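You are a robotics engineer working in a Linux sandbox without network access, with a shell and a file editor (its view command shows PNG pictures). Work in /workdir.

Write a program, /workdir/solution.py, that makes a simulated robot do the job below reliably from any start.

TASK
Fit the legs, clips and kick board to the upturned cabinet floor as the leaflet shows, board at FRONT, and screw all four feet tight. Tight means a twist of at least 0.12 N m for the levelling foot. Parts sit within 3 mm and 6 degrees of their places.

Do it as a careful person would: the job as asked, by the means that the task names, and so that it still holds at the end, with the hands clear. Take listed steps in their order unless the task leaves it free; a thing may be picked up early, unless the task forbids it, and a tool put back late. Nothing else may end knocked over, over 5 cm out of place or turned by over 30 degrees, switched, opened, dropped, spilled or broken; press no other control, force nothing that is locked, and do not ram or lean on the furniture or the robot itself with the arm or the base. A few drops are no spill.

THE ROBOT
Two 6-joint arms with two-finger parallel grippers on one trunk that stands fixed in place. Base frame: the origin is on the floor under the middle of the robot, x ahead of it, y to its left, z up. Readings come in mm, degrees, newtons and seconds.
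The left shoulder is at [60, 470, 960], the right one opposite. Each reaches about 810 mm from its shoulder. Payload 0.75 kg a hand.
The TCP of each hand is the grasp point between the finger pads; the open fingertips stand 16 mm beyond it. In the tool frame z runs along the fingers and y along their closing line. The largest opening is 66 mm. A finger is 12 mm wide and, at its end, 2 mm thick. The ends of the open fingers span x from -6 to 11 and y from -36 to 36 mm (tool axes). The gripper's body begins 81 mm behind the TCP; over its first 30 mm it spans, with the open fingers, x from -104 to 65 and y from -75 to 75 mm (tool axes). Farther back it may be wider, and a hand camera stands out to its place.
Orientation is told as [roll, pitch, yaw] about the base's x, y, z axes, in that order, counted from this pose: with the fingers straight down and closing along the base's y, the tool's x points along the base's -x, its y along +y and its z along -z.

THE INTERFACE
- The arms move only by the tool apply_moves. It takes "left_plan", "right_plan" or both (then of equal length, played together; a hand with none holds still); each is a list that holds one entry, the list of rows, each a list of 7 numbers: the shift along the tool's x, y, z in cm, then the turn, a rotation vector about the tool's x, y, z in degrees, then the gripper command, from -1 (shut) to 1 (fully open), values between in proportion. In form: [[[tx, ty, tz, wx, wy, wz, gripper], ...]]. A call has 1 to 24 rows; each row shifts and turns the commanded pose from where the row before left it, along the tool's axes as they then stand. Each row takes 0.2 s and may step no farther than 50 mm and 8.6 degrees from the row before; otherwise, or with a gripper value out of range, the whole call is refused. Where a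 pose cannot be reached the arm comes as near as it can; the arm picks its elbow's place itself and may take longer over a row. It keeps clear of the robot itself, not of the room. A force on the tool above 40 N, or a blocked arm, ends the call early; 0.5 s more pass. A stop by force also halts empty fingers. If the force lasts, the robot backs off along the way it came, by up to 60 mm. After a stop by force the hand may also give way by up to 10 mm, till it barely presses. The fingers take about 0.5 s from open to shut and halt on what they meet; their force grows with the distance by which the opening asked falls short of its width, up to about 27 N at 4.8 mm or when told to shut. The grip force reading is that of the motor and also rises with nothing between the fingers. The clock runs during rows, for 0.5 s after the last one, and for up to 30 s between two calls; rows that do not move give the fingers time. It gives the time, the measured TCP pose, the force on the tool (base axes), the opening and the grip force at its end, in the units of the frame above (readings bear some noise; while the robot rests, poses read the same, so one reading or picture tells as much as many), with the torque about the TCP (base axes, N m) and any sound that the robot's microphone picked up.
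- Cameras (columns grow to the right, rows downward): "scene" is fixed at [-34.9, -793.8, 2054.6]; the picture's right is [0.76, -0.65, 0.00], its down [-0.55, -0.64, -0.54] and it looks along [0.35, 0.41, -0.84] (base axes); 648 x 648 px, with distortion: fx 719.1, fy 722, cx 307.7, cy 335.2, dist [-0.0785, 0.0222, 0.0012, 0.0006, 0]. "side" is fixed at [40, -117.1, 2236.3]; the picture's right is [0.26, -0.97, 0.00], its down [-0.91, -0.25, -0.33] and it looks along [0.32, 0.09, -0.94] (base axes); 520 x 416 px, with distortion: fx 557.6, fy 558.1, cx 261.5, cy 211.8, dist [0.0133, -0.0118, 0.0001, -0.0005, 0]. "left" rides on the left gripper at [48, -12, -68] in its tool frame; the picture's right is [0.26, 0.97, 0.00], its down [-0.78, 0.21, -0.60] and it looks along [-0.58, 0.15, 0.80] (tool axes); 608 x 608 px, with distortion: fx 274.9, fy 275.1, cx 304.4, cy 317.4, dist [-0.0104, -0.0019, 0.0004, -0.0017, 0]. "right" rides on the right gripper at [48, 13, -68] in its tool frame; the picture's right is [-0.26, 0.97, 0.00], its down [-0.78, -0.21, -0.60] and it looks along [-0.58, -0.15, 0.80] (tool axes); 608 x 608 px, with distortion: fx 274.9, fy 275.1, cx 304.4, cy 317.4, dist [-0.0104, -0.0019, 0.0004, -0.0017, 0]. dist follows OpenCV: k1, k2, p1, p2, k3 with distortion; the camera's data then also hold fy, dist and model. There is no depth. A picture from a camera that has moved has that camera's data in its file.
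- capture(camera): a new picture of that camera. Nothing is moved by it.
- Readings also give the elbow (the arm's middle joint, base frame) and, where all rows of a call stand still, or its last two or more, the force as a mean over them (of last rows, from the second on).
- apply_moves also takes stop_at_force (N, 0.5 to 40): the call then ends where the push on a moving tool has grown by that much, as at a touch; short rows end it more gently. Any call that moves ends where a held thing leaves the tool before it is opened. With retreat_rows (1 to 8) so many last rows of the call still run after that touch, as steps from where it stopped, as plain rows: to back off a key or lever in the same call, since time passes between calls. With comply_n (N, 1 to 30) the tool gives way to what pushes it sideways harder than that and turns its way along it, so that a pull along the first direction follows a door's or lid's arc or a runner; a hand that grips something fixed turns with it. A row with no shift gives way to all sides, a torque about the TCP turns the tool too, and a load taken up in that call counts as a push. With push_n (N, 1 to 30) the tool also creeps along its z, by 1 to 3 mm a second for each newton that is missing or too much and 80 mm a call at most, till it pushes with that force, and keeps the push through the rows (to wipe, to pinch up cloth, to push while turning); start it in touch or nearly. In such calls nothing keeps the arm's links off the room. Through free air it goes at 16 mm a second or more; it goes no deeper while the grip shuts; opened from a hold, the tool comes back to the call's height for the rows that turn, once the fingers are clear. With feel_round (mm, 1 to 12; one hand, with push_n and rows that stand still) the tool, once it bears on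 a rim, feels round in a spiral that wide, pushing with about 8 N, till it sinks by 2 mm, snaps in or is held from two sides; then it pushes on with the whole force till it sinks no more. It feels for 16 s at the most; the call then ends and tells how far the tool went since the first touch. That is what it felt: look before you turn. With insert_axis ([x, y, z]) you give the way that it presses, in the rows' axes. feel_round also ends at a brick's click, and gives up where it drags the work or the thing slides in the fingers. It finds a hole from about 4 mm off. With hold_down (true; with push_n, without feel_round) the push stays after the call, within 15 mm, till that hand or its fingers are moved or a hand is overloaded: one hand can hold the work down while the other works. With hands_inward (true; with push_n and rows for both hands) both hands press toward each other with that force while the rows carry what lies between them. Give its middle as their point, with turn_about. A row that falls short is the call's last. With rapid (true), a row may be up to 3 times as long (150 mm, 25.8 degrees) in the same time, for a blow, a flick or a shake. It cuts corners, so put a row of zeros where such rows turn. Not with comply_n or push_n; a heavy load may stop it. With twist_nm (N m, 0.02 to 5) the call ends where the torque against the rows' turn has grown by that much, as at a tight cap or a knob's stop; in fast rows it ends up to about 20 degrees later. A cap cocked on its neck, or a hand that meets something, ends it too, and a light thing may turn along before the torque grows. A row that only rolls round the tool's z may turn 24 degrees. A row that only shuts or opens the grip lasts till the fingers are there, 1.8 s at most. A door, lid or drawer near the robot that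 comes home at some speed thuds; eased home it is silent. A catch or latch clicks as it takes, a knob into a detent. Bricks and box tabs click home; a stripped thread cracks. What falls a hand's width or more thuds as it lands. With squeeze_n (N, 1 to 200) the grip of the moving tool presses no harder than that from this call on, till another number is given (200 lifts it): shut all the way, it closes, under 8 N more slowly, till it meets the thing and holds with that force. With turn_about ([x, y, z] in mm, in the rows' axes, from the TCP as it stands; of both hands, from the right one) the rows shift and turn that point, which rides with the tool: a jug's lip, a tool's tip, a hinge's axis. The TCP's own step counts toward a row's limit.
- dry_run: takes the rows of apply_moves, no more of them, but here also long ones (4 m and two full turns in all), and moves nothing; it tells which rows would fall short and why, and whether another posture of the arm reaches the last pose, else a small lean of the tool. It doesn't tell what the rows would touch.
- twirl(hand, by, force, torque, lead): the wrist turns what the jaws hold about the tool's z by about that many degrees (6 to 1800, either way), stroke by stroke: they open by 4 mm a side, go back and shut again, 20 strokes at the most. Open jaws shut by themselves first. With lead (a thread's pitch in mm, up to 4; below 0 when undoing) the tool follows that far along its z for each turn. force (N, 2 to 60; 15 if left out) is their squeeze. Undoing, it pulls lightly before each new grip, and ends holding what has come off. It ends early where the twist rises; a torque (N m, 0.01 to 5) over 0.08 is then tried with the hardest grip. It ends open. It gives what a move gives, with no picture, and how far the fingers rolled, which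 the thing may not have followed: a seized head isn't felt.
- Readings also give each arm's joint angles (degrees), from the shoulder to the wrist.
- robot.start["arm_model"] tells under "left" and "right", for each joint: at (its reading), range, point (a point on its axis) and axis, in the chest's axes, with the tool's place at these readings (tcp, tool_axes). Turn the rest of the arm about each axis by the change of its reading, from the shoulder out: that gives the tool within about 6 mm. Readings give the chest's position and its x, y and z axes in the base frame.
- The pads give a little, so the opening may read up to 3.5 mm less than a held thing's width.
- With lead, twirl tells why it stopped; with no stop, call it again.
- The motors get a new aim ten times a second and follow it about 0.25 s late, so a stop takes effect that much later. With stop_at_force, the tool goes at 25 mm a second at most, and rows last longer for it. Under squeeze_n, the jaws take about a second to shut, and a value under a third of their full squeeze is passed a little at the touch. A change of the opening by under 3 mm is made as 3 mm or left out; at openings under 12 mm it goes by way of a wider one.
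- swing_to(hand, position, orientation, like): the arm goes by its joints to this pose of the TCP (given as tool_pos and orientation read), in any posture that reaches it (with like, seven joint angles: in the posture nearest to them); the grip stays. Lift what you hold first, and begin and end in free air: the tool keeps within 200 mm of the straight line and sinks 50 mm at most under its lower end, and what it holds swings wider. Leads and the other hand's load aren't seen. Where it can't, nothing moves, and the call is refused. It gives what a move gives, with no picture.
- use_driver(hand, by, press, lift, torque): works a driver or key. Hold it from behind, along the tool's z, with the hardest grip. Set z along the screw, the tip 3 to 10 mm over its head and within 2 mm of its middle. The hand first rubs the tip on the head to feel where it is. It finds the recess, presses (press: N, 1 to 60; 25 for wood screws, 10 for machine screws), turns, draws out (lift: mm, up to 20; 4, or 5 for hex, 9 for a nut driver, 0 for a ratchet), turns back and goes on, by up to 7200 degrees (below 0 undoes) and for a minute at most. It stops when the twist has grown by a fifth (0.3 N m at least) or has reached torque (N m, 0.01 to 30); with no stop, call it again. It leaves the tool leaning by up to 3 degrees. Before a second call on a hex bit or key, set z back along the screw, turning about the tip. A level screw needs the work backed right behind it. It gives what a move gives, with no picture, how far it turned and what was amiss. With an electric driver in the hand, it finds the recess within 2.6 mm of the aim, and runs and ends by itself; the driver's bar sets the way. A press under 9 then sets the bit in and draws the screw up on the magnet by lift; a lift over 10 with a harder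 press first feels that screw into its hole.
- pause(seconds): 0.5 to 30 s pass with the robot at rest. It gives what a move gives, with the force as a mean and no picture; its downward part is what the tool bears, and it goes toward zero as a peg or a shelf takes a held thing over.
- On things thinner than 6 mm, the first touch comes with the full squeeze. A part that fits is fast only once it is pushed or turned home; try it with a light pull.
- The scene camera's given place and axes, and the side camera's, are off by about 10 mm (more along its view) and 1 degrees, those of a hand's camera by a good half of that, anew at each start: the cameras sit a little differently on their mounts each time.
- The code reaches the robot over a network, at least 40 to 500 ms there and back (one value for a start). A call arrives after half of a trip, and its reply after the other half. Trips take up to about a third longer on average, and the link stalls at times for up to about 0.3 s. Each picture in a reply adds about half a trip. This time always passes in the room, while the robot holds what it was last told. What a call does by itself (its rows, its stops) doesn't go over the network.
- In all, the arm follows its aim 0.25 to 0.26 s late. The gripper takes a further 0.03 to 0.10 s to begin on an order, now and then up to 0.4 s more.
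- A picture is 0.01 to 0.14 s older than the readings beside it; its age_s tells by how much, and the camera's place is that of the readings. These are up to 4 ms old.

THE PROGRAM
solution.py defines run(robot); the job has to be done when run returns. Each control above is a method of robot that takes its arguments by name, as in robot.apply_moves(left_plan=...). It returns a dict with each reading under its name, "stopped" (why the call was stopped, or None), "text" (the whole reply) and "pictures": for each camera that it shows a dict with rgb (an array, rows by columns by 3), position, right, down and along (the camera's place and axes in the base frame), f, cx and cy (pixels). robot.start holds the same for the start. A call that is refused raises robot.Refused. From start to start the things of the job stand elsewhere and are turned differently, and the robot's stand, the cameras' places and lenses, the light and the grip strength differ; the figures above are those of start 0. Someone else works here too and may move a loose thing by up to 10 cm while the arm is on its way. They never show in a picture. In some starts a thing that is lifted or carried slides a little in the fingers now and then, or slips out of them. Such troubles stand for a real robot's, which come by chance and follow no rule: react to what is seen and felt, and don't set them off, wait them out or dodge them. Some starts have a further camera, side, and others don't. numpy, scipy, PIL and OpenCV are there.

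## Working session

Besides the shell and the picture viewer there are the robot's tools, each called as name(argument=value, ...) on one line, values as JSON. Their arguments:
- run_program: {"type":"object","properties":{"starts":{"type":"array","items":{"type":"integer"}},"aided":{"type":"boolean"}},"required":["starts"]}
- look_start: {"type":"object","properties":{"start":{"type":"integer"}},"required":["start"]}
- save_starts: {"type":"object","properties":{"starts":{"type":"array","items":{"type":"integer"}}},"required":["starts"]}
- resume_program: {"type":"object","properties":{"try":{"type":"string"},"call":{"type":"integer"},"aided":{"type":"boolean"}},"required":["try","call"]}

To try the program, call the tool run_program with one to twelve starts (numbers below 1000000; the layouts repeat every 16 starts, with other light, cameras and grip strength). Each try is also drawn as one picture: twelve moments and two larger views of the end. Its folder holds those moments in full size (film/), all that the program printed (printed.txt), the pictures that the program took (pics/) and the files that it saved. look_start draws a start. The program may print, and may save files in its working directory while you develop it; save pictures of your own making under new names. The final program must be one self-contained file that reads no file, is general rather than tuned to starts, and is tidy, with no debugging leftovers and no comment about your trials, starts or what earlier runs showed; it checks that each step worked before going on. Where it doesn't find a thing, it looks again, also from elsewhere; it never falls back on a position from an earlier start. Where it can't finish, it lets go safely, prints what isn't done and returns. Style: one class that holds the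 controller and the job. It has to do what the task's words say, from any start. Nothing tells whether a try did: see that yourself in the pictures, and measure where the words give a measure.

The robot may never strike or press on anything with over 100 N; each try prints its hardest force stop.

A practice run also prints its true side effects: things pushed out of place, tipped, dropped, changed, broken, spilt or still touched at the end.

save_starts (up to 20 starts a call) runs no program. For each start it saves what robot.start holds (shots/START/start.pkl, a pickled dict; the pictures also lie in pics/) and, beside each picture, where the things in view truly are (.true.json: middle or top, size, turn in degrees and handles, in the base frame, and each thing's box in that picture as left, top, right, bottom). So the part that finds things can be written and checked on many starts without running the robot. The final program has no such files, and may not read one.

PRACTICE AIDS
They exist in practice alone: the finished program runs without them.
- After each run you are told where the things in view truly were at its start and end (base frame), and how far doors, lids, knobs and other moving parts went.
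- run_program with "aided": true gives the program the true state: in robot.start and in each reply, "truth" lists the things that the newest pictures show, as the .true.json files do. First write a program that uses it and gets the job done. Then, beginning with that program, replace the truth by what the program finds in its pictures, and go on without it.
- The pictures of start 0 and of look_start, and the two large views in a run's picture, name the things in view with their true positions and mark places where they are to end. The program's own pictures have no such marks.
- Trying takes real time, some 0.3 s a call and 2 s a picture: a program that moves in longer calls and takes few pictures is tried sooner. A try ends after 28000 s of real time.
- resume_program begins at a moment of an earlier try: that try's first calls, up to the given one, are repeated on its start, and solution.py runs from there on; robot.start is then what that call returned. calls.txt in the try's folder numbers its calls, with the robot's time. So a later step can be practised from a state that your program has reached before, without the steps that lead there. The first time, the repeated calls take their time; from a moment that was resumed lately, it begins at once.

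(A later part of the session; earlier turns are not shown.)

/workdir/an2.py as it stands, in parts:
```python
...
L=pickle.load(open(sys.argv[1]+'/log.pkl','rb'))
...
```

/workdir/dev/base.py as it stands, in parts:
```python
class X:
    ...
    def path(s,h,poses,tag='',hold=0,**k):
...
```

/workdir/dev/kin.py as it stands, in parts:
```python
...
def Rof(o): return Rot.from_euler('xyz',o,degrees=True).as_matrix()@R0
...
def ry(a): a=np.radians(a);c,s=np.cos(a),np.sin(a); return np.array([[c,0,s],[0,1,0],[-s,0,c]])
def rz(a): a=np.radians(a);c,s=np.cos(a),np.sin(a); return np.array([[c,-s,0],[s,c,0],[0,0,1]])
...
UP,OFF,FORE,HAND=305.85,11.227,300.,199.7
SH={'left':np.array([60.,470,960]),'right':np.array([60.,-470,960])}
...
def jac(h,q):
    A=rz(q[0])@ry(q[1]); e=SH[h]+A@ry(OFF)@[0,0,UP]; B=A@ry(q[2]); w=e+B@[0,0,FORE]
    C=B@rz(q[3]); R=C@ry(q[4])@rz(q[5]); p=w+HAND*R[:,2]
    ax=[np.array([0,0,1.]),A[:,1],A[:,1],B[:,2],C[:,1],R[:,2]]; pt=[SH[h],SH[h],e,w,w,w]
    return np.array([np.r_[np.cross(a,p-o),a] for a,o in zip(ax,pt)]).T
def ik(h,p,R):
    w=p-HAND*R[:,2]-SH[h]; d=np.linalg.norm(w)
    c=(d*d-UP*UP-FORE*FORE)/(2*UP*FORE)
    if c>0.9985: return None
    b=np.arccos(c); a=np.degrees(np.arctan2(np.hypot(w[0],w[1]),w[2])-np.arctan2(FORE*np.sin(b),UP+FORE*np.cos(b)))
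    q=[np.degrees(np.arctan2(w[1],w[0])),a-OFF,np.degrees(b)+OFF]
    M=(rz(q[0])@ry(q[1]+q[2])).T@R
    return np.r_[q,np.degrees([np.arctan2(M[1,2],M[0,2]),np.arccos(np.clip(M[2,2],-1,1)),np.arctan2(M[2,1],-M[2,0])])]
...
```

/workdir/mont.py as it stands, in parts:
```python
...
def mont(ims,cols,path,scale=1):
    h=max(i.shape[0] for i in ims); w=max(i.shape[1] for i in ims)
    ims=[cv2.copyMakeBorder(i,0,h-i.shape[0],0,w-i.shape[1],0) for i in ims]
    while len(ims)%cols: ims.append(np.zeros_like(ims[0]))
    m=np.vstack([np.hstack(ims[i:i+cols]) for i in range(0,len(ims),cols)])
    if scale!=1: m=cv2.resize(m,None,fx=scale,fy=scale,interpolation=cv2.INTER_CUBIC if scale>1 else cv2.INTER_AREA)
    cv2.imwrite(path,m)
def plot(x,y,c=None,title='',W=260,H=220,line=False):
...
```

View /workdir/v/a.png

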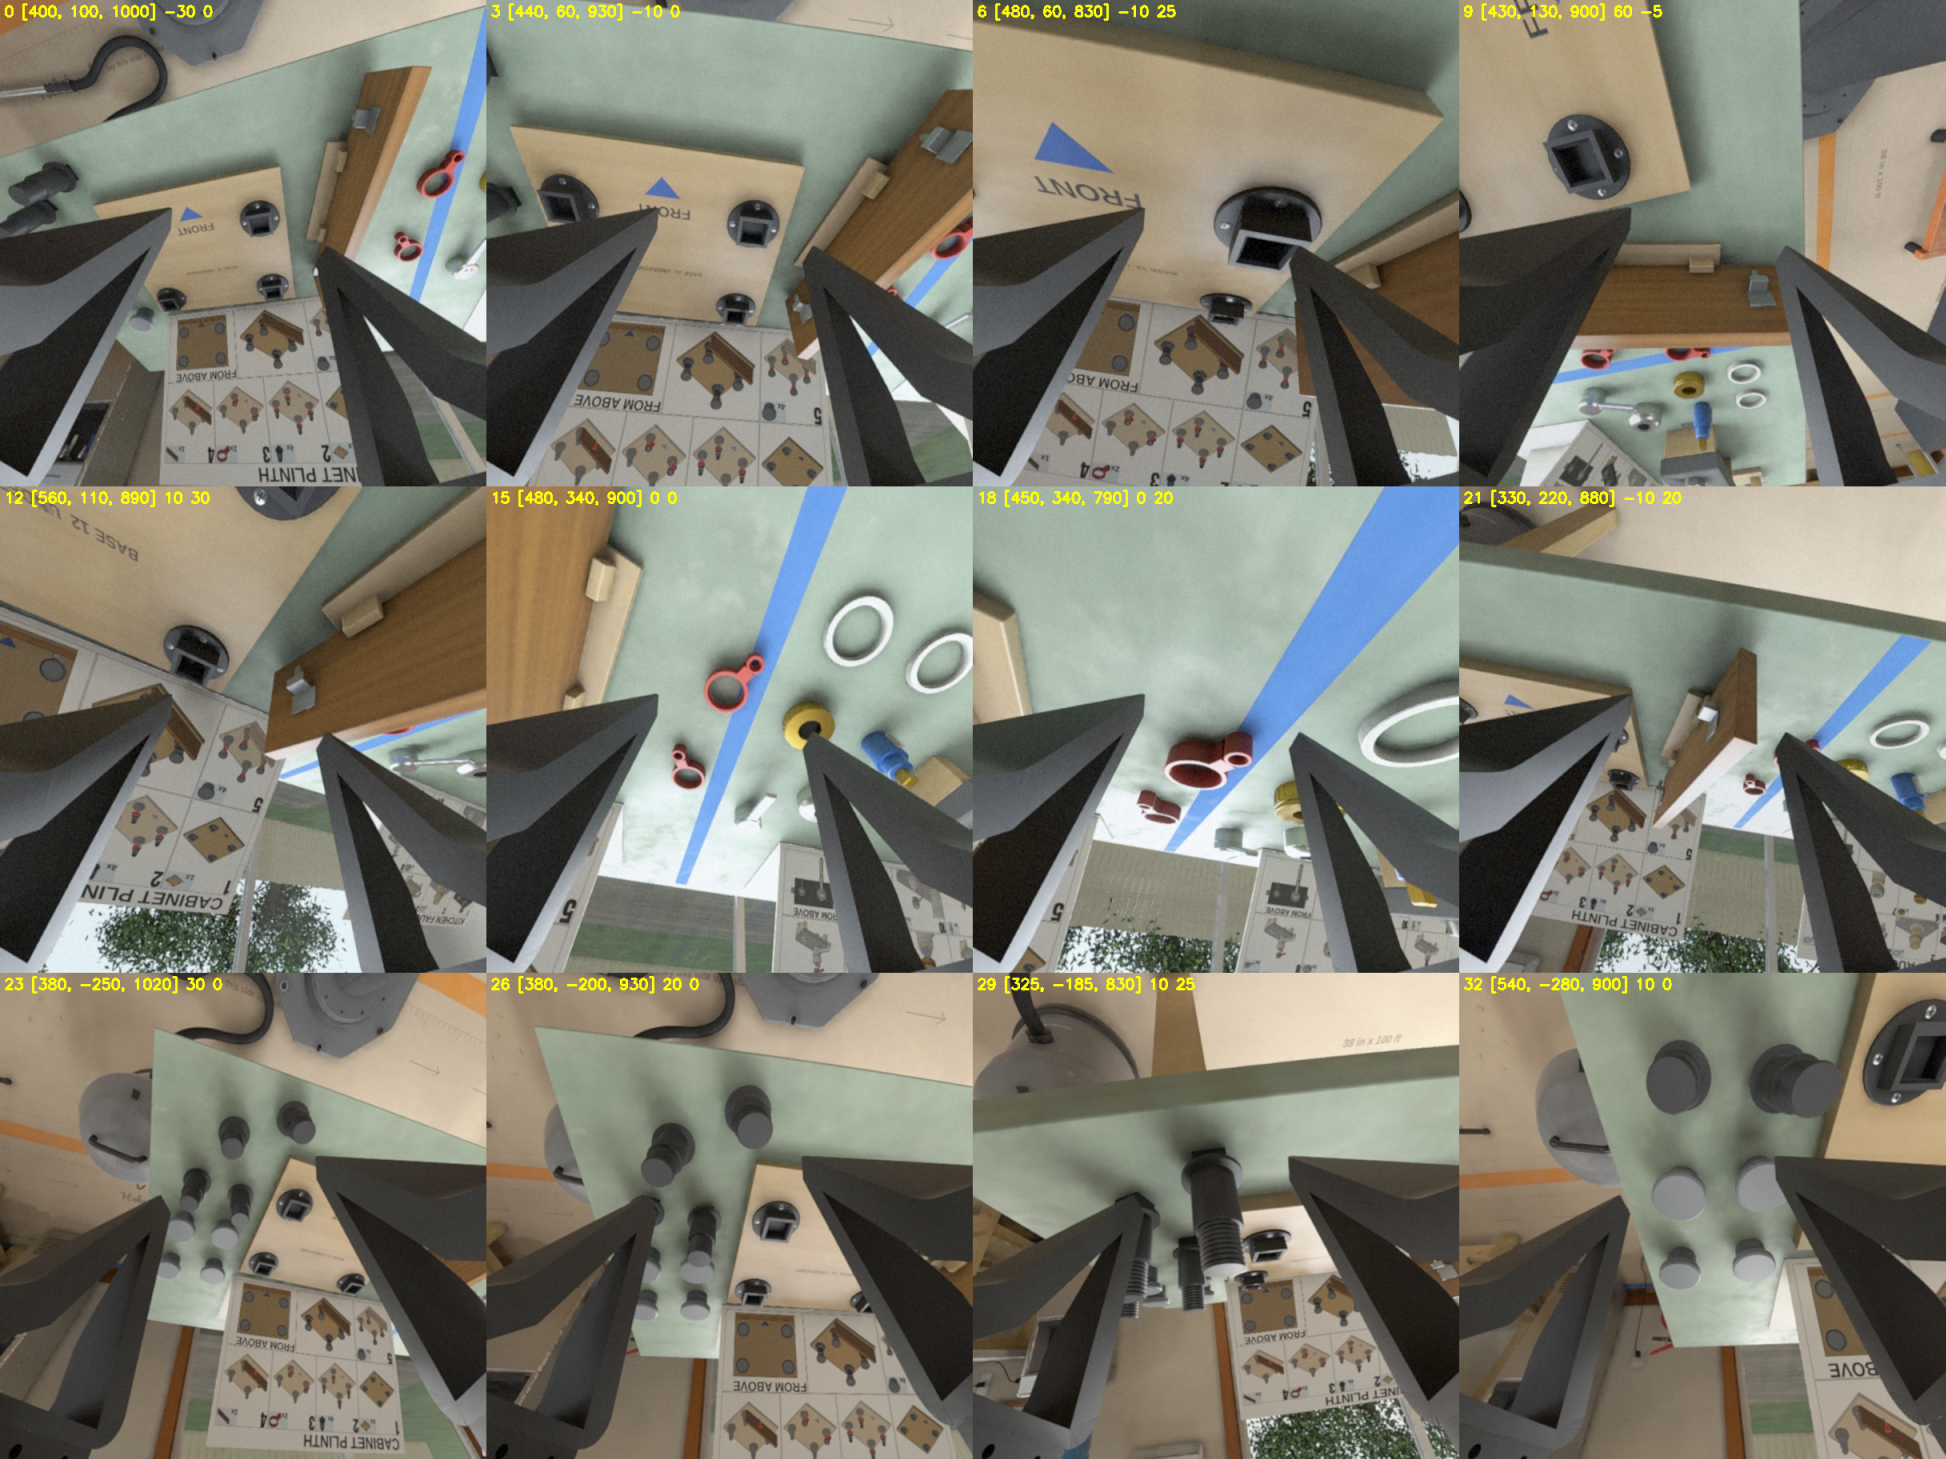

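```bash
cd /workdir && cat dev/e3.py an2.py dev/err1.py; ls runs/00[345]_start0; python3 - <<'E'
import pickle,numpy as np,sys
sys.path.insert(0,'dev')
from kin import *
np.set_printoptions(precision=2,suppress=True,linewidth=200)
for run in ('003','004','005'):
    try: L=pickle.load(open(f'runs/{run}_start0/log.pkl','rb'))
    except Exception as e: print(run,e); continue
    print(run,len(L), L[0].keys())
    print(L[3]['read'])
    for l in L:
        if l['pics']:
            p=list(l['pics'].values())[0]; print({k:v for k,v in p.items() if k!='rgb'}); break
E
```

```text
def run(robot):
    x=X(robot)
    for h,p,az,t in (('left',[480,100,920],-20,0),('right',[640,-130,900],25,50)):
        r=x.swing(h,p,tool(az,t)); print(r['text']); 
        x.path(h,[],hold=3); x.show(h)
        q=ik(h,*x.cmd[h])
        for j,a in enumerate([0.25,0.6,0.5,0.4,0.4,0.4]):
            for k in [1,2,3,4,3,2,1,0,-1,-2,-3,-4,-3,-2,-1,0]:
                d=np.zeros(6); d[j]=k*a
                x.goq(h,q+d,f'ramp{j}',hold=1)
        x.path(h,[],hold=20,tag='wait'); x.show(h)
        x.note(robot.pause(seconds=20),'wait'); x.show(h)
        x.swing(h,[400,300 if h=='left' else -300,1000],R0); x.show(h)
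    x.save()
import sys; sys.path.insert(0,'dev')
from kin import *
from mont import *
L=pickle.load(open(sys.argv[1]+'/log.pkl','rb'))
ims=[]
for hi,h in enumerate(('left','right')):
  a=[];b=[]
  for j in range(6):
    D=[]
    for e in [e for e in L if e['tag']==f'ramp{j}'][16*hi:16*hi+16]:
        r=e['read']; qc=ik(h,*e['cmd'][h]); qm=ik(h,np.array(r[h+'_tool_pos']),Rof(r[h+'_orientation']))
        J=jac(h,qm); tau=J.T@np.r_[np.array(r[h+'_force'])/1000,r[h+'_ft_torque']]
        D.append((qc[j],qm[j],tau[j]))
    D=np.array(D); q0=D[-1,0]
    a.append(plot(D[:,0]-q0,D[:,1]-q0,None,f'{h} {j} meas vs cmd',line=True)); b.append(plot(D[:,0]-D[:,1],D[:,2],None,'tau vs err',line=True))
  ims+=a+b
mont(ims,6,'v/a.png')
import sys; sys.path[:0]=['dev','.']
from geo2 import *
from scipy.optimize import least_squares
V,O,G=pickle.load(open('ba2.pkl','rb'))
def grav(h,q):
    A=rz(q[0])@ry(q[1]); e=SH[h]+A@ry(OFF)@[0,0,UP]; B=A@ry(q[2]); w=e+B@[0,0,FORE]; C=B@rz(q[3]); R=C@ry(q[4])@rz(q[5])
    ax=[np.array([0,0,1.]),A[:,1],A[:,1],B[:,2],C[:,1],R[:,2]]; pt=[SH[h],SH[h],e,w,w,w]
    ms=[(1,.8,SH[h]+.7*(e-SH[h])),(2,.75,e+.6*(w-e)),(5,.75,w+80*R[:,2])]
    return np.array([sum(m*9.81e-3*np.cross(c-pt[j],[0,0,-1])@ax[j] for k,m,c in ms if k>=j) for j in range(6)])
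for h in ('left','right'):
    D=[v for v in V if v.h==h and v.i not in (16,17,18)]
    for v in D:
        v.T=pose(v.read[h+'_tool_pos'],Rof(v.read[h+'_orientation'])); v.q=qread(h,v.read); v.X=inv(v.T)@v.told; v.g=grav(h,v.q)
    print(untwist(D[0].X),untwist(D[5].X))
    for mode in (0,1,2):
        def f(x):
            r=[]
            for v in D:
                dq=x[6:12]*(mode>0)+x[12:18]*v.g*(mode>1); d=jac(h,v.q)@np.radians(dq)
                T=pose(v.T[:3,3]+d[:3],Rot.from_rotvec(d[3:]).as_matrix()@v.T[:3,:3])
                r.append(untwist(inv(T@v.X@twist(x[:6]))@v.C)*[1,1,1,4,4,4])
            return np.r_[np.ravel(r),0.05*x]
        s=least_squares(f,np.zeros(18)); r=s.fun[:-18].reshape(-1,6)/[1,1,1,4,4,4]
        print(h,mode,s.x[:6],s.x[6:12],s.x[12:],'rms',r.std(0))
    print(r.round(2))
runs/003_start0:
calls.txt
film
film.png
log.pkl
pics
printed.txt
solution.py

runs/004_start0:
calls.txt
film
film.png
log.pkl
pics
printed.txt
solution.py

runs/005_start0:
calls.txt
film
film.png
log.pkl
pics
printed.txt
solution.pyTraceback (most recent call last):
  File "<stdin>", line 8, in <module>
AttributeError: 'tuple' object has no attribute 'keys'
```

```bash
cd /workdir && python3 - <<'E'
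import pickle,numpy as np,sys
sys.path.insert(0,'dev')
from kin import *
from mont import *
np.set_printoptions(precision=2,suppress=True,linewidth=200)
def grav(h,q):
    A=rz(q[0])@ry(q[1]); e=SH[h]+A@ry(OFF)@[0,0,UP]; B=A@ry(q[2]); w=e+B@[0,0,FORE]; C=B@rz(q[3]); R=C@ry(q[4])@rz(q[5])
    ax=[np.array([0,0,1.]),A[:,1],A[:,1],B[:,2],C[:,1],R[:,2]]; pt=[SH[h],SH[h],e,w,w,w]
    ms=[(1,.8,SH[h]+.7*(e-SH[h])),(2,.75,e+.6*(w-e)),(5,.75,w+80*R[:,2])]
    return np.array([sum(m*9.81e-3*np.cross(c-pt[j],[0,0,-1])@ax[j] for k,m,c in ms if k>=j) for j in range(6)])
D=[]
for run in ('004','005'):
    L=pickle.load(open(f'runs/{run}_start0/log.pkl','rb'))
    print(L[3]['read'])
    for l in L:
        if l['pics']:
            p=list(l['pics'].values())[0]; print({k:v for k,v in p.items() if k!='rgb'}); break
    prev={}
    for e in L:
        r=e['read']
        for h in ('left','right'):
            qc=ik(h,*e['cmd'][h]); qm=ik(h,np.array(r[h+'_tool_pos']),Rof(r[h+'_orientation']))
            if qc is None or qm is None: continue
            if h in prev and np.abs(qc-prev[h][0]).max()>0.01:
                J=jac(h,qm); tau=J.T@np.r_[np.array(r[h+'_force'])/1000,r[h+'_ft_torque']]
                D.append((run=='005',h=='right',qc-qm,tau,grav(h,qm),np.sign(qm-prev[h][1])*(np.abs(qm-prev[h][1])>0.25)))
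            prev[h]=(qc,qm)
ims=[[],[]]
for j in range(6):
    d=np.array([(x[0],x[1],x[2][j],x[3][j],x[4][j],x[5][j]) for x in D]); d=d[np.abs(d[:,2])<4]
    ims[0].append(plot(d[:,2],d[:,3],d[:,0]*2+d[:,1],f'{j} tau vs cmd-meas',W=320,H=300))
    ims[1].append(plot(d[:,4],d[:,2],d[:,5]+1,f'{j} cmd-meas vs gravity',W=320,H=300))
mont(ims[0]+ims[1],6,'v/a.png')
E
```

```text
{'stopped': None, 'text': "time: 3.9\nleft_tool_pos: [400.4, 98.6, 1006.6]\nleft_orientation: [-0.4, -0.4, -30.0]\nleft_force: [-8.2, 7.7, -2.8]\nleft_mean force: [-5.29, 5.19, -0.12]\nleft_ft_torque: [-0.18, -0.06, 0.0]\nleft_width: 0.0\nleft_grasp_force: 18.7\nleft_joint angles: [47.4, 30.3, 0.0, 56.5, 0.3, 92.8, 17.3]\nleft_elbow: [196.9, 320.9, 1188.9]\nright_tool_pos: [303.3, -739.8, 1023.1]\nright_orientation: [1.6, 1.4, 0.0]\nright_force: [-1.0, 0.9, -1.0]\nright_mean force: [-0.99, 1.5, -0.58]\nright_ft_torque: [-0.04, 0.04, 0.02]\nright_width: 66.0\nright_grasp_force: 0.1\nright_joint angles: [-48.0, 2.6, 0.0, 94.0, 0.0, 85.6, -48.0]\nright_elbow: [108.8, -524.0, 1257.1]\nleft joints allow a turn about the tool's z of: [190.0, -150.0]\nchest position: [0.0, -0.1, 960.2]\nchest axes: [[1.0, 0.0, 0.0], [0.0, 1.0, 0.0], [0.0, 0.0, 1.0]]", 'time': 3.9, 'left_tool_pos': [400.4, 98.6, 1006.6], 'left_orientation': [-0.4, -0.4, -30.0], 'left_force': [-8.2, 7.7, -2.8], 'left_mean force': [-5.29, 5.19, -0.12], 'left_ft_torque': [-0.18, -0.06, 0.0], 'left_width': 0.0, 'left_grasp_force': 18.7, 'left_joint angles': [47.4, 30.3, 0.0, 56.5, 0.3, 92.8, 17.3], 'left_elbow': [196.9, 320.9, 1188.9], 'right_tool_pos': [303.3, -739.8, 1023.1], 'right_orientation': [1.6, 1.4, 0.0], 'right_force': [-1.0, 0.9, -1.0], 'right_mean force': [-0.99, 1.5, -0.58], 'right_ft_torque': [-0.04, 0.04, 0.02], 'right_width': 66.0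, 'right_grasp_force': 0.1, 'right_joint angles': [-48.0, 2.6, 0.0, 94.0, 0.0, 85.6, -48.0], 'right_elbow': [108.8, -524.0, 1257.1], "left joints allow a turn about the tool's z of": [190.0, -150.0], 'chest position': [0.0, -0.1, 960.2], 'chest axes': [[1.0, 0.0, 0.0], [0.0, 1.0, 0.0], [0.0, 0.0, 1.0]]}
{'position': array([ 352.1,  111.4, 1076. ]), 'right': array([ 0.26,  0.96, -0.01]), 'down': array([ 0.77, -0.21,  0.6 ]), 'along': array([ 0.58, -0.17, -0.8 ]), 'f': 274.9, 'cx': 304.4, 'cy': 317.4, 'fy': 275.1, 'dist': array([-0.01, -0.  ,  0.  , -0.  ,  0.  ]), 'model': 'radial', 'age_s': 0.043}
{'stopped': None, 'text': "time: 4.8\nleft_tool_pos: [480.4, 105.4, 912.1]\nleft_orientation: [0.5, 1.0, -19.7]\nleft_force: [-10.2, 8.8, -0.1]\nleft_ft_torque: [0.17, 0.25, 0.02]\nleft_width: 66.0\nleft_grasp_force: 0.1\nleft_joint angles: [41.0, 47.2, 0.0, 44.4, 0.0, 89.5, 21.2]\nleft_elbow: [256.9, 299.0, 1120.2]\nright_tool_pos: [303.3, -739.8, 1023.1]\nright_orientation: [1.6, 1.4, 0.0]\nright_force: [0.5, 1.3, -0.6]\nright_ft_torque: [-0.02, 0.06, -0.03]\nright_width: 66.0\nright_grasp_force: 0.0\nright_joint angles: [-48.0, 2.6, 0.0, 94.0, 0.0, 85.6, -48.0]\nright_elbow: [108.8, -524.0, 1257.1]\nleft joints allow a turn about the tool's z of: [190.0, -150.0]\nchest position: [0.0, -0.1, 960.2]\nchest axes: [[1.0, 0.0, 0.0], [0.0, 1.0, 0.0], [0.0, 0.0, 1.0]]", 'time': 4.8, 'left_tool_pos': [480.4, 105.4, 912.1], 'left_orientation': [0.5, 1.0, -19.7], 'left_force': [-10.2, 8.8, -0.1], 'left_ft_torque': [0.17, 0.25, 0.02], 'left_width': 66.0, 'left_grasp_force': 0.1, 'left_joint angles': [41.0, 47.2, 0.0, 44.4, 0.0, 89.5, 21.2], 'left_elbow': [256.9, 299.0, 1120.2], 'right_tool_pos': [303.3, -739.8, 1023.1], 'right_orientation': [1.6, 1.4, 0.0], 'right_force': [0.5, 1.3, -0.6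], 'right_ft_torque': [-0.02, 0.06, -0.03], 'right_width': 66.0, 'right_grasp_force': 0.0, 'right_joint angles': [-48.0, 2.6, 0.0, 94.0, 0.0, 85.6, -48.0], 'right_elbow': [108.8, -524.0, 1257.1], "left joints allow a turn about the tool's z of": [190.0, -150.0], 'chest position': [0.0, -0.1, 960.2], 'chest axes': [[1.0, 0.0, 0.0], [0.0, 1.0, 0.0], [0.0, 0.0, 1.0]]}
```

View /workdir/v/a.png

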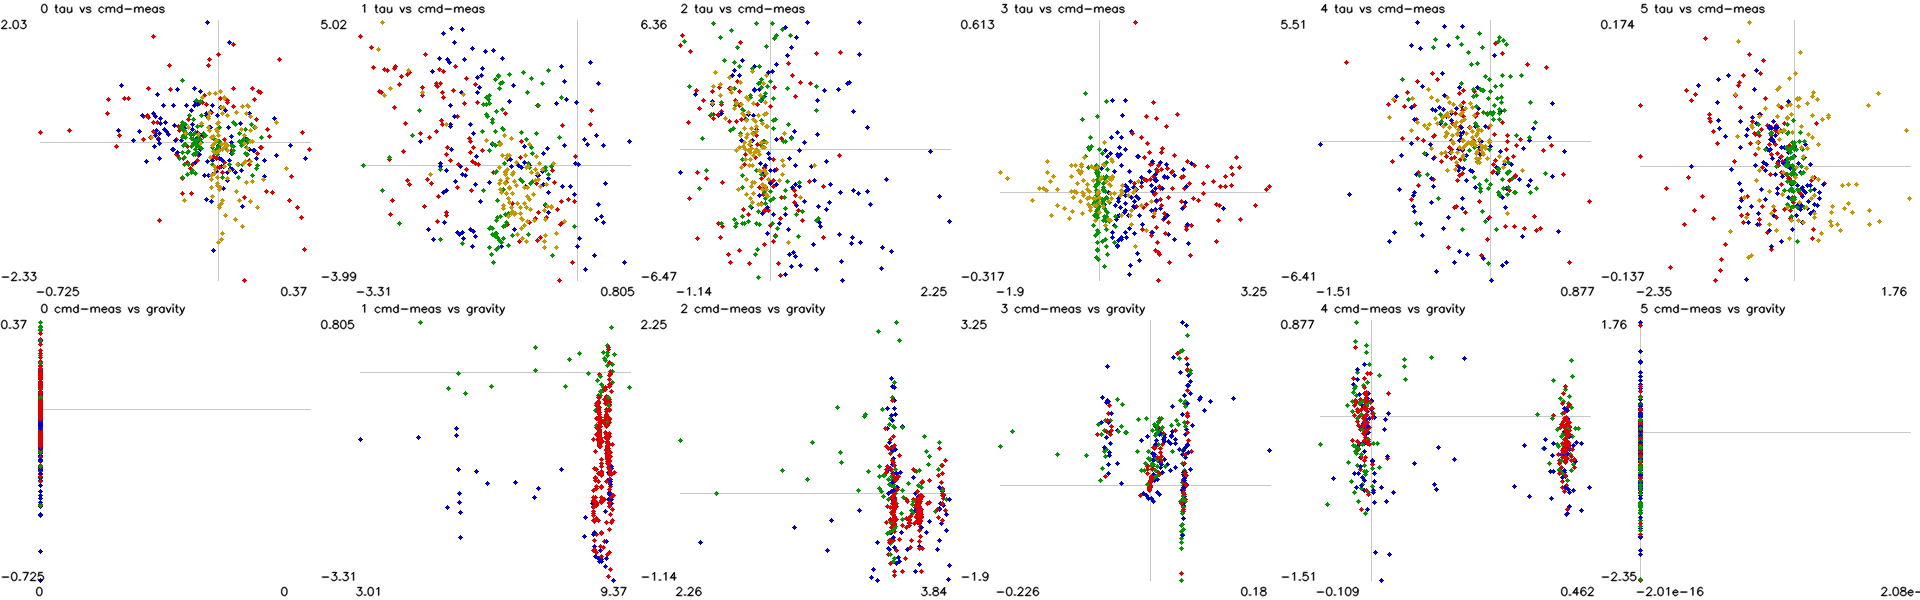

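```bash
cd /workdir && python3 an2.py runs/005_start0 && cat runs/005_start0/printed.txt | head -60; cat runs/005_start0/calls.txt | head -20
```

```text
time: 1.3
left_tool_pos: [475.8, 101.8, 912.2]
left_orientation: [0.6, 1.3, -19.7]
left_force: [-17.1, 16.9, -2.5]
left_ft_torque: [0.14, 0.29, 0.04]
left_width: 66.0
left_grasp_force: 0.0
left_joint angles: [41.5, 47.0, 0.0, 44.7, 0.0, 89.7, 21.8]
left_elbow: [254.9, 298.0, 1121.1]
right_tool_pos: [303.3, -739.7, 1023.0]
right_orientation: [1.6, 1.5, 0.0]
right_force: [-1.7, 1.5, -0.6]
right_ft_torque: [-0.04, 0.03, -0.02]
right_width: 66.0
right_grasp_force: 0.1
right_joint angles: [-47.9, 2.6, 0.0, 94.0, 0.0, 85.6, -48.0]
right_elbow: [108.8, -524.0, 1257.1]
chest position: [0.0, -0.1, 960.2]
chest axes: [[1.0, 0.0, 0.0], [0.0, 1.0, 0.0], [0.0, 0.0, 1.0]]
 t 2.7 [476.6, 101.7, 912.0] [0.5, 1.1, -19.7] F [-16.2, 13.9, -1.0] T [0.18, 0.28, 0.01] w 66.0 0.0
 t 106.8 [479.8, 101.7, 906.4] [0.4, 1.4, -19.6] F [-4.1, 3.8, -1.5] T [-0.07, -0.08, 0.04] w 66.0 0.0
 t 127.4 [479.6, 101.4, 906.3] [0.5, 1.4, -19.7] F [-5.5, 5.3, -1.1] T [-0.1, -0.14, -0.01] w 66.0 0.1
 t 129.3 [400.8, 298.9, 988.0] [0.9, 2.0, -0.2] F [13.5, -6.8, 2.3] T [0.11, 0.32, -0.04] w 66.0 0.1
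time: 131.6
left_tool_pos: [400.3, 299.5, 987.7]
left_orientation: [1.0, 2.0, -0.2]
left_force: [11.5, -6.1, 2.0]
left_ft_torque: [0.13, 0.25, 0.0]
left_width: 66.0
left_grasp_force: 0.1
left_joint angles: [26.6, 6.9, 0.0, 95.3, 0.1, 80.1, 26.4]
left_elbow: [144.9, 427.2, 1251.0]
right_tool_pos: [636.8, -133.9, 889.1]
right_orientation: [-0.3, -48.4, 25.0]
right_force: [-14.8, -9.6, 2.3]
right_ft_torque: [-0.29, 0.24, -0.11]
right_width: 66.0
right_grasp_force: 0.1
right_joint angles: [31.9, 41.9, 0.0, 72.0, -17.2, 18.7, 20.8]
right_elbow: [268.1, -341.0, 1143.0]
chest position: [0.0, -0.1, 960.2]
chest axes: [[1.0, 0.0001, 0.0], [-0.0001, 1.0, 0.0], [0.0, 0.0, 1.0]]
 t 132.9 [637.1, -133.6, 889.2] [-0.3, -48.5, 25.0] F [-13.8, -8.4, 3.1] T [-0.26, 0.28, -0.07] w 66.0 0.1
 t 236.6 [637.9, -131.5, 884.3] [-0.2, -48.4, 25.0] F [-0.4, -0.2, 0.7] T [0.06, -0.06, 0.01] w 66.0 0.2
 t 257.2 [637.4, -131.7, 883.5] [-0.3, -48.3, 25.1] F [-0.4, -0.2, -0.1] T [0.05, -0.01, 0.0] w 66.0 0.1
 t 259.2 [402.3, -298.4, 986.2] [-1.2, 1.5, 0.4] F [13.5, 6.8, 0.9] T [0.1, -0.33, 0.07] w 66.0 0.2
1 1.3 s swing_to
2 2.7 s apply_moves
3 3.7 s apply_moves
4 4.8 s apply_moves
5 5.9 s apply_moves
6 6.9 s apply_moves
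7 7.9 s apply_moves
8 9.0 s apply_moves
9 10.0 s apply_moves
10 11.0 s apply_moves
11 12.0 s apply_moves
12 13.1 s apply_moves
13 14.1 s apply_moves
14 15.1 s apply_moves
15 16.4 s apply_moves
16 17.4 s apply_moves
17 18.4 s apply_moves
18 19.5 s apply_moves
19 20.5 s apply_moves
20 21.6 s apply_moves
```

View /workdir/v/a.png

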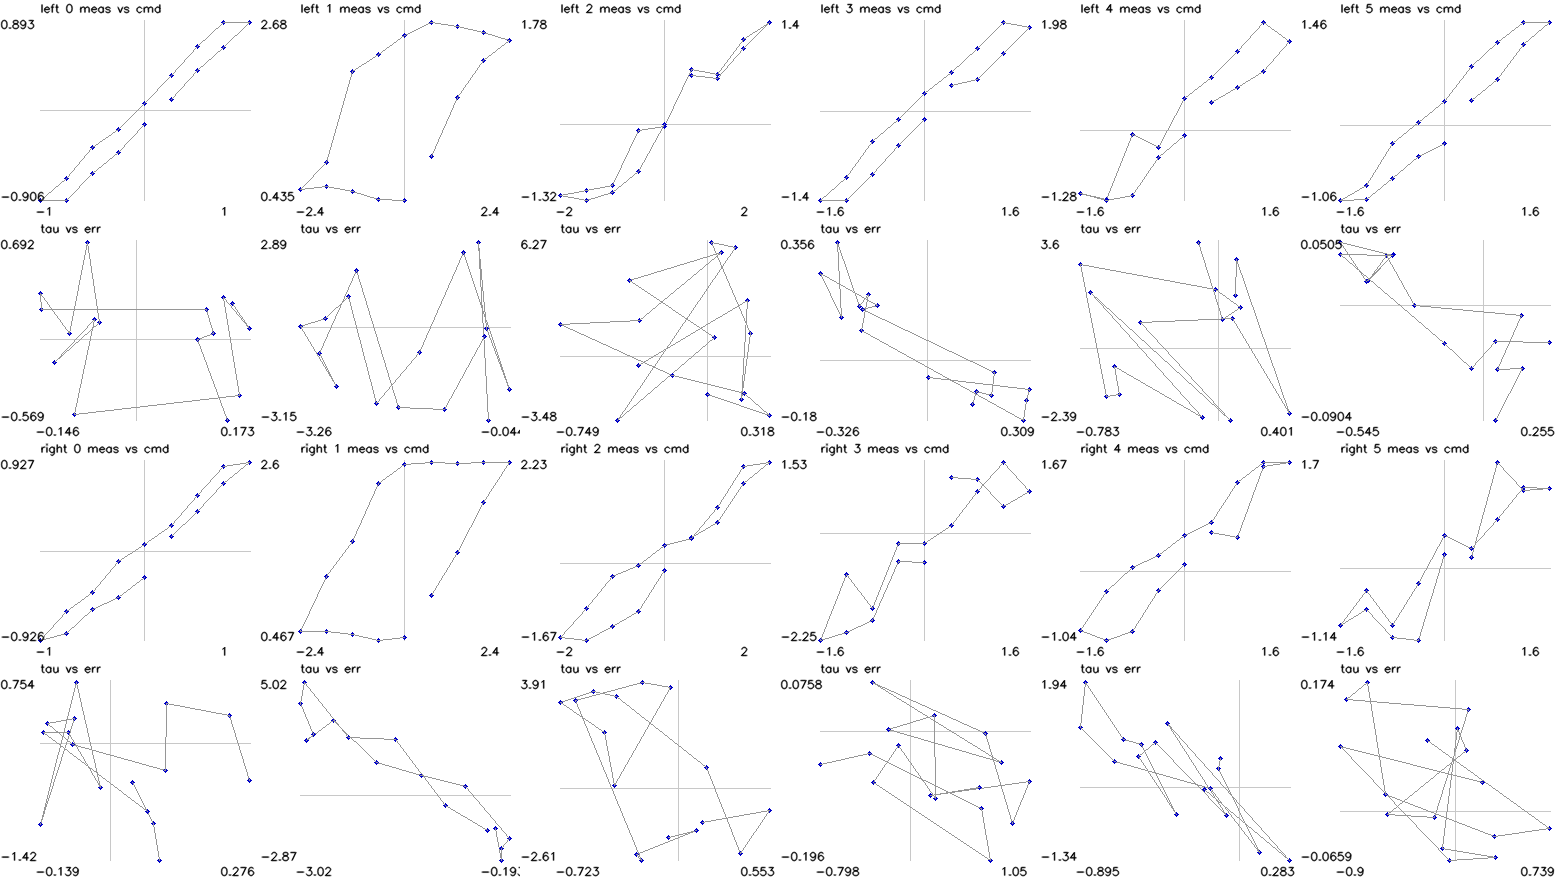

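```bash
cd /workdir && rm -f ba.pkl && python3 - <<'E'
import pickle,cv2,numpy as np
from mont import *
s=pickle.load(open('shots/3/start.pkl','rb'))
print(s.keys()); 
import pprint; pprint.pprint(s['arm_model'],width=200,compact=True)
p=s['pictures']['left']; print({k:(v.tolist() if hasattr(v,'tolist') else v) for k,v in p.items() if k!='rgb'})
for i in range(16):
    s=pickle.load(open(f'shots/{i}/start.pkl','rb')); p=s['pictures']['right']
    print(i,p['rgb'].shape,p['f'],p['cx'],p['cy'],np.round(p['dist'],4),s['arm_model']['left'][1]['point'] if isinstance(s['arm_model']['left'],list) else s['arm_model']['left']['joints'][1]['point'])
ims=[cv2.imread(f'shots/{i}/pics/000_scene.png') for i in range(16)]
mont(ims,4,'v/a.png',0.75)
E
```

```text
dict_keys(['stopped', 'text', 'time', 'left_tool_pos', 'left_orientation', 'left_force', 'left_ft_torque', 'left_width', 'left_grasp_force', 'left_joint angles', 'left_elbow', 'right_tool_pos', 'right_orientation', 'right_force', 'right_ft_torque', 'right_width', 'right_grasp_force', 'right_joint angles', 'right_elbow', 'chest position', 'chest axes', 'pictures', 'arm_model'])
{'left': {'at': [41.74, 12.36, 0.0, 85.72, 0.05, 82.64, 41.6],
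          'axis': [[0.0, 0.0, -1.0], [0.6658, 0.7461, 0.0], [0.0, 0.0, 0.0], [0.6658, 0.7461, 0.0], [-0.7387, 0.6592, 0.1405], [0.6657, 0.7462, -0.0008], [0.0099, -0.0077, 0.9999]],
          'point': [[60.0, 470.0, -48.1], [60.0, 470.0, 0.0], [60.0, 470.0, 0.0], [151.3, 388.5, 280.3], [299.1, 256.7, 252.2], [372.9, 190.8, 238.2], [371.9, 191.6, 133.4]],
          'range': [[-175.0, 175.0], [-104.0, 70.0], [0.0, 0.0], [2.0, 178.0], [-175.0, 175.0], [-105.0, 126.0], [-175.0, 175.0]],
          'slides': [False, False, False, False, False, False, False],
          'tcp': [371.0, 192.3, 38.4],
          'tool_axes': [[-1.0, 0.0015, 0.0091], [0.0016, 1.0, 0.0077], [-0.0091, 0.0077, -0.9999]]},
 'right': {'at': [-41.91, 2.42, 0.0, 85.81, 0.01, 93.86, -41.86],
           'axis': [[0.0, 0.0, 1.0], [0.668, 0.7442, 0.0], [0.0, 0.0, 0.0], [0.668, 0.7442, 0.0], [0.7438, -0.6676, 0.0309], [0.6679, 0.7442, 0.0002], [-0.0271, 0.0245, -0.9993]],
           'point': [[60.0, -470.0, -48.1], [60.0, -470.0, 0.0], [60.0, -470.0, 0.0], [113.7, -518.2, 297.2], [262.5, -651.7, 303.4], [336.8, -718.5, 306.5], [334.0, -715.9, 201.8]],
           'range': [[-175.0, 175.0], [-104.0, 70.0], [0.0, 0.0], [2.0, 178.0], [-175.0, 175.0], [-105.0, 126.0], [-175.0, 175.0]],
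           'slides': [False, False, False, False, False, False, False],
           'tcp': [331.5, -713.6, 106.9],
           'tool_axes': [[-0.9997, 0.0013, 0.0263], [0.002, 0.9997, 0.0245], [-0.0263, 0.0245, -0.9994]]}}
{'position': [321.5, 178.9, 1064.7], 'right': [-0.2545, 0.967, 0.0096], 'down': [0.781, 0.1997, 0.5918], 'along': [0.5703, 0.1581, -0.8061], 'f': 274.9, 'cx': 304.4, 'cy': 317.4, 'fy': 275.1, 'dist': [-0.0104, -0.0019, 0.0004, -0.0017, 0.0], 'model': 'radial', 'age_s': 0.032}Traceback (most recent call last):
  File "<stdin>", line 9, in <module>
KeyError: 'joints'
```

```bash
cd /workdir && python3 - <<'E'
import pickle,cv2,numpy as np
from mont import *
for i in range(16):
    s=pickle.load(open(f'shots/{i}/start.pkl','rb')); p=s['pictures']['right']
    print(i,p['rgb'].shape,p['f'],p['cx'],p['cy'],np.round(p['dist'],4),s['arm_model']['left']['point'][1],s['arm_model']['right']['point'][1])
ims=[cv2.imread(f'shots/{i}/pics/000_scene.png') for i in range(16)]
mont(ims,4,'v/a.png',0.75)
E
```

```text
0 (608, 608, 3) 274.9 304.4 317.4 [-0.0104 -0.0019  0.0004 -0.0017  0.    ] [60.0, 470.0, 0.0] [60.0, -470.0, 0.0]
1 (608, 608, 3) 274.9 304.4 317.4 [-0.0104 -0.0019  0.0004 -0.0017  0.    ] [60.0, 470.0, 0.0] [60.0, -470.0, 0.0]
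2 (608, 608, 3) 274.9 304.4 317.4 [-0.0104 -0.0019  0.0004 -0.0017  0.    ] [60.0, 470.0, 0.0] [60.0, -470.0, 0.0]
3 (608, 608, 3) 274.9 304.4 317.4 [-0.0104 -0.0019  0.0004 -0.0017  0.    ] [60.0, 470.0, 0.0] [60.0, -470.0, 0.0]
4 (608, 608, 3) 274.9 304.4 317.4 [-0.0104 -0.0019  0.0004 -0.0017  0.    ] [60.0, 470.0, 0.0] [60.0, -470.0, 0.0]
5 (608, 608, 3) 274.9 304.4 317.4 [-0.0104 -0.0019  0.0004 -0.0017  0.    ] [60.0, 470.0, 0.0] [60.0, -470.0, 0.0]
6 (608, 608, 3) 274.9 304.4 317.4 [-0.0104 -0.0019  0.0004 -0.0017  0.    ] [60.0, 470.0, 0.0] [60.0, -470.0, 0.0]
7 (608, 608, 3) 274.9 304.4 317.4 [-0.0104 -0.0019  0.0004 -0.0017  0.    ] [60.0, 470.0, 0.0] [60.0, -470.0, 0.0]
8 (608, 608, 3) 274.9 304.4 317.4 [-0.0104 -0.0019  0.0004 -0.0017  0.    ] [60.0, 470.0, 0.0] [60.0, -470.0, 0.0]
9 (608, 608, 3) 274.9 304.4 317.4 [-0.0104 -0.0019  0.0004 -0.0017  0.    ] [60.0, 470.0, 0.0] [60.0, -470.0, 0.0]
10 (608, 608, 3) 274.9 304.4 317.4 [-0.0104 -0.0019  0.0004 -0.0017  0.    ] [60.0, 470.0, 0.0] [60.0, -470.0, 0.0]
11 (608, 608, 3) 274.9 304.4 317.4 [-0.0104 -0.0019  0.0004 -0.0017  0.    ] [60.0, 470.0, 0.0] [60.0, -470.0, 0.0]
12 (608, 608, 3) 274.9 304.4 317.4 [-0.0104 -0.0019  0.0004 -0.0017  0.    ] [60.0, 470.0, 0.0] [60.0, -470.0, 0.0]
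13 (608, 608, 3) 274.9 304.4 317.4 [-0.0104 -0.0019  0.0004 -0.0017  0.    ] [60.0, 470.0, 0.0] [60.0, -470.0, 0.0]
14 (608, 608, 3) 274.9 304.4 317.4 [-0.0104 -0.0019  0.0004 -0.0017  0.    ] [60.0, 470.0, 0.0] [60.0, -470.0, 0.0]
15 (608, 608, 3) 274.9 304.4 317.4 [-0.0104 -0.0019  0.0004 -0.0017  0.    ] [60.0, 470.0, 0.0] [60.0, -470.0, 0.0]
```

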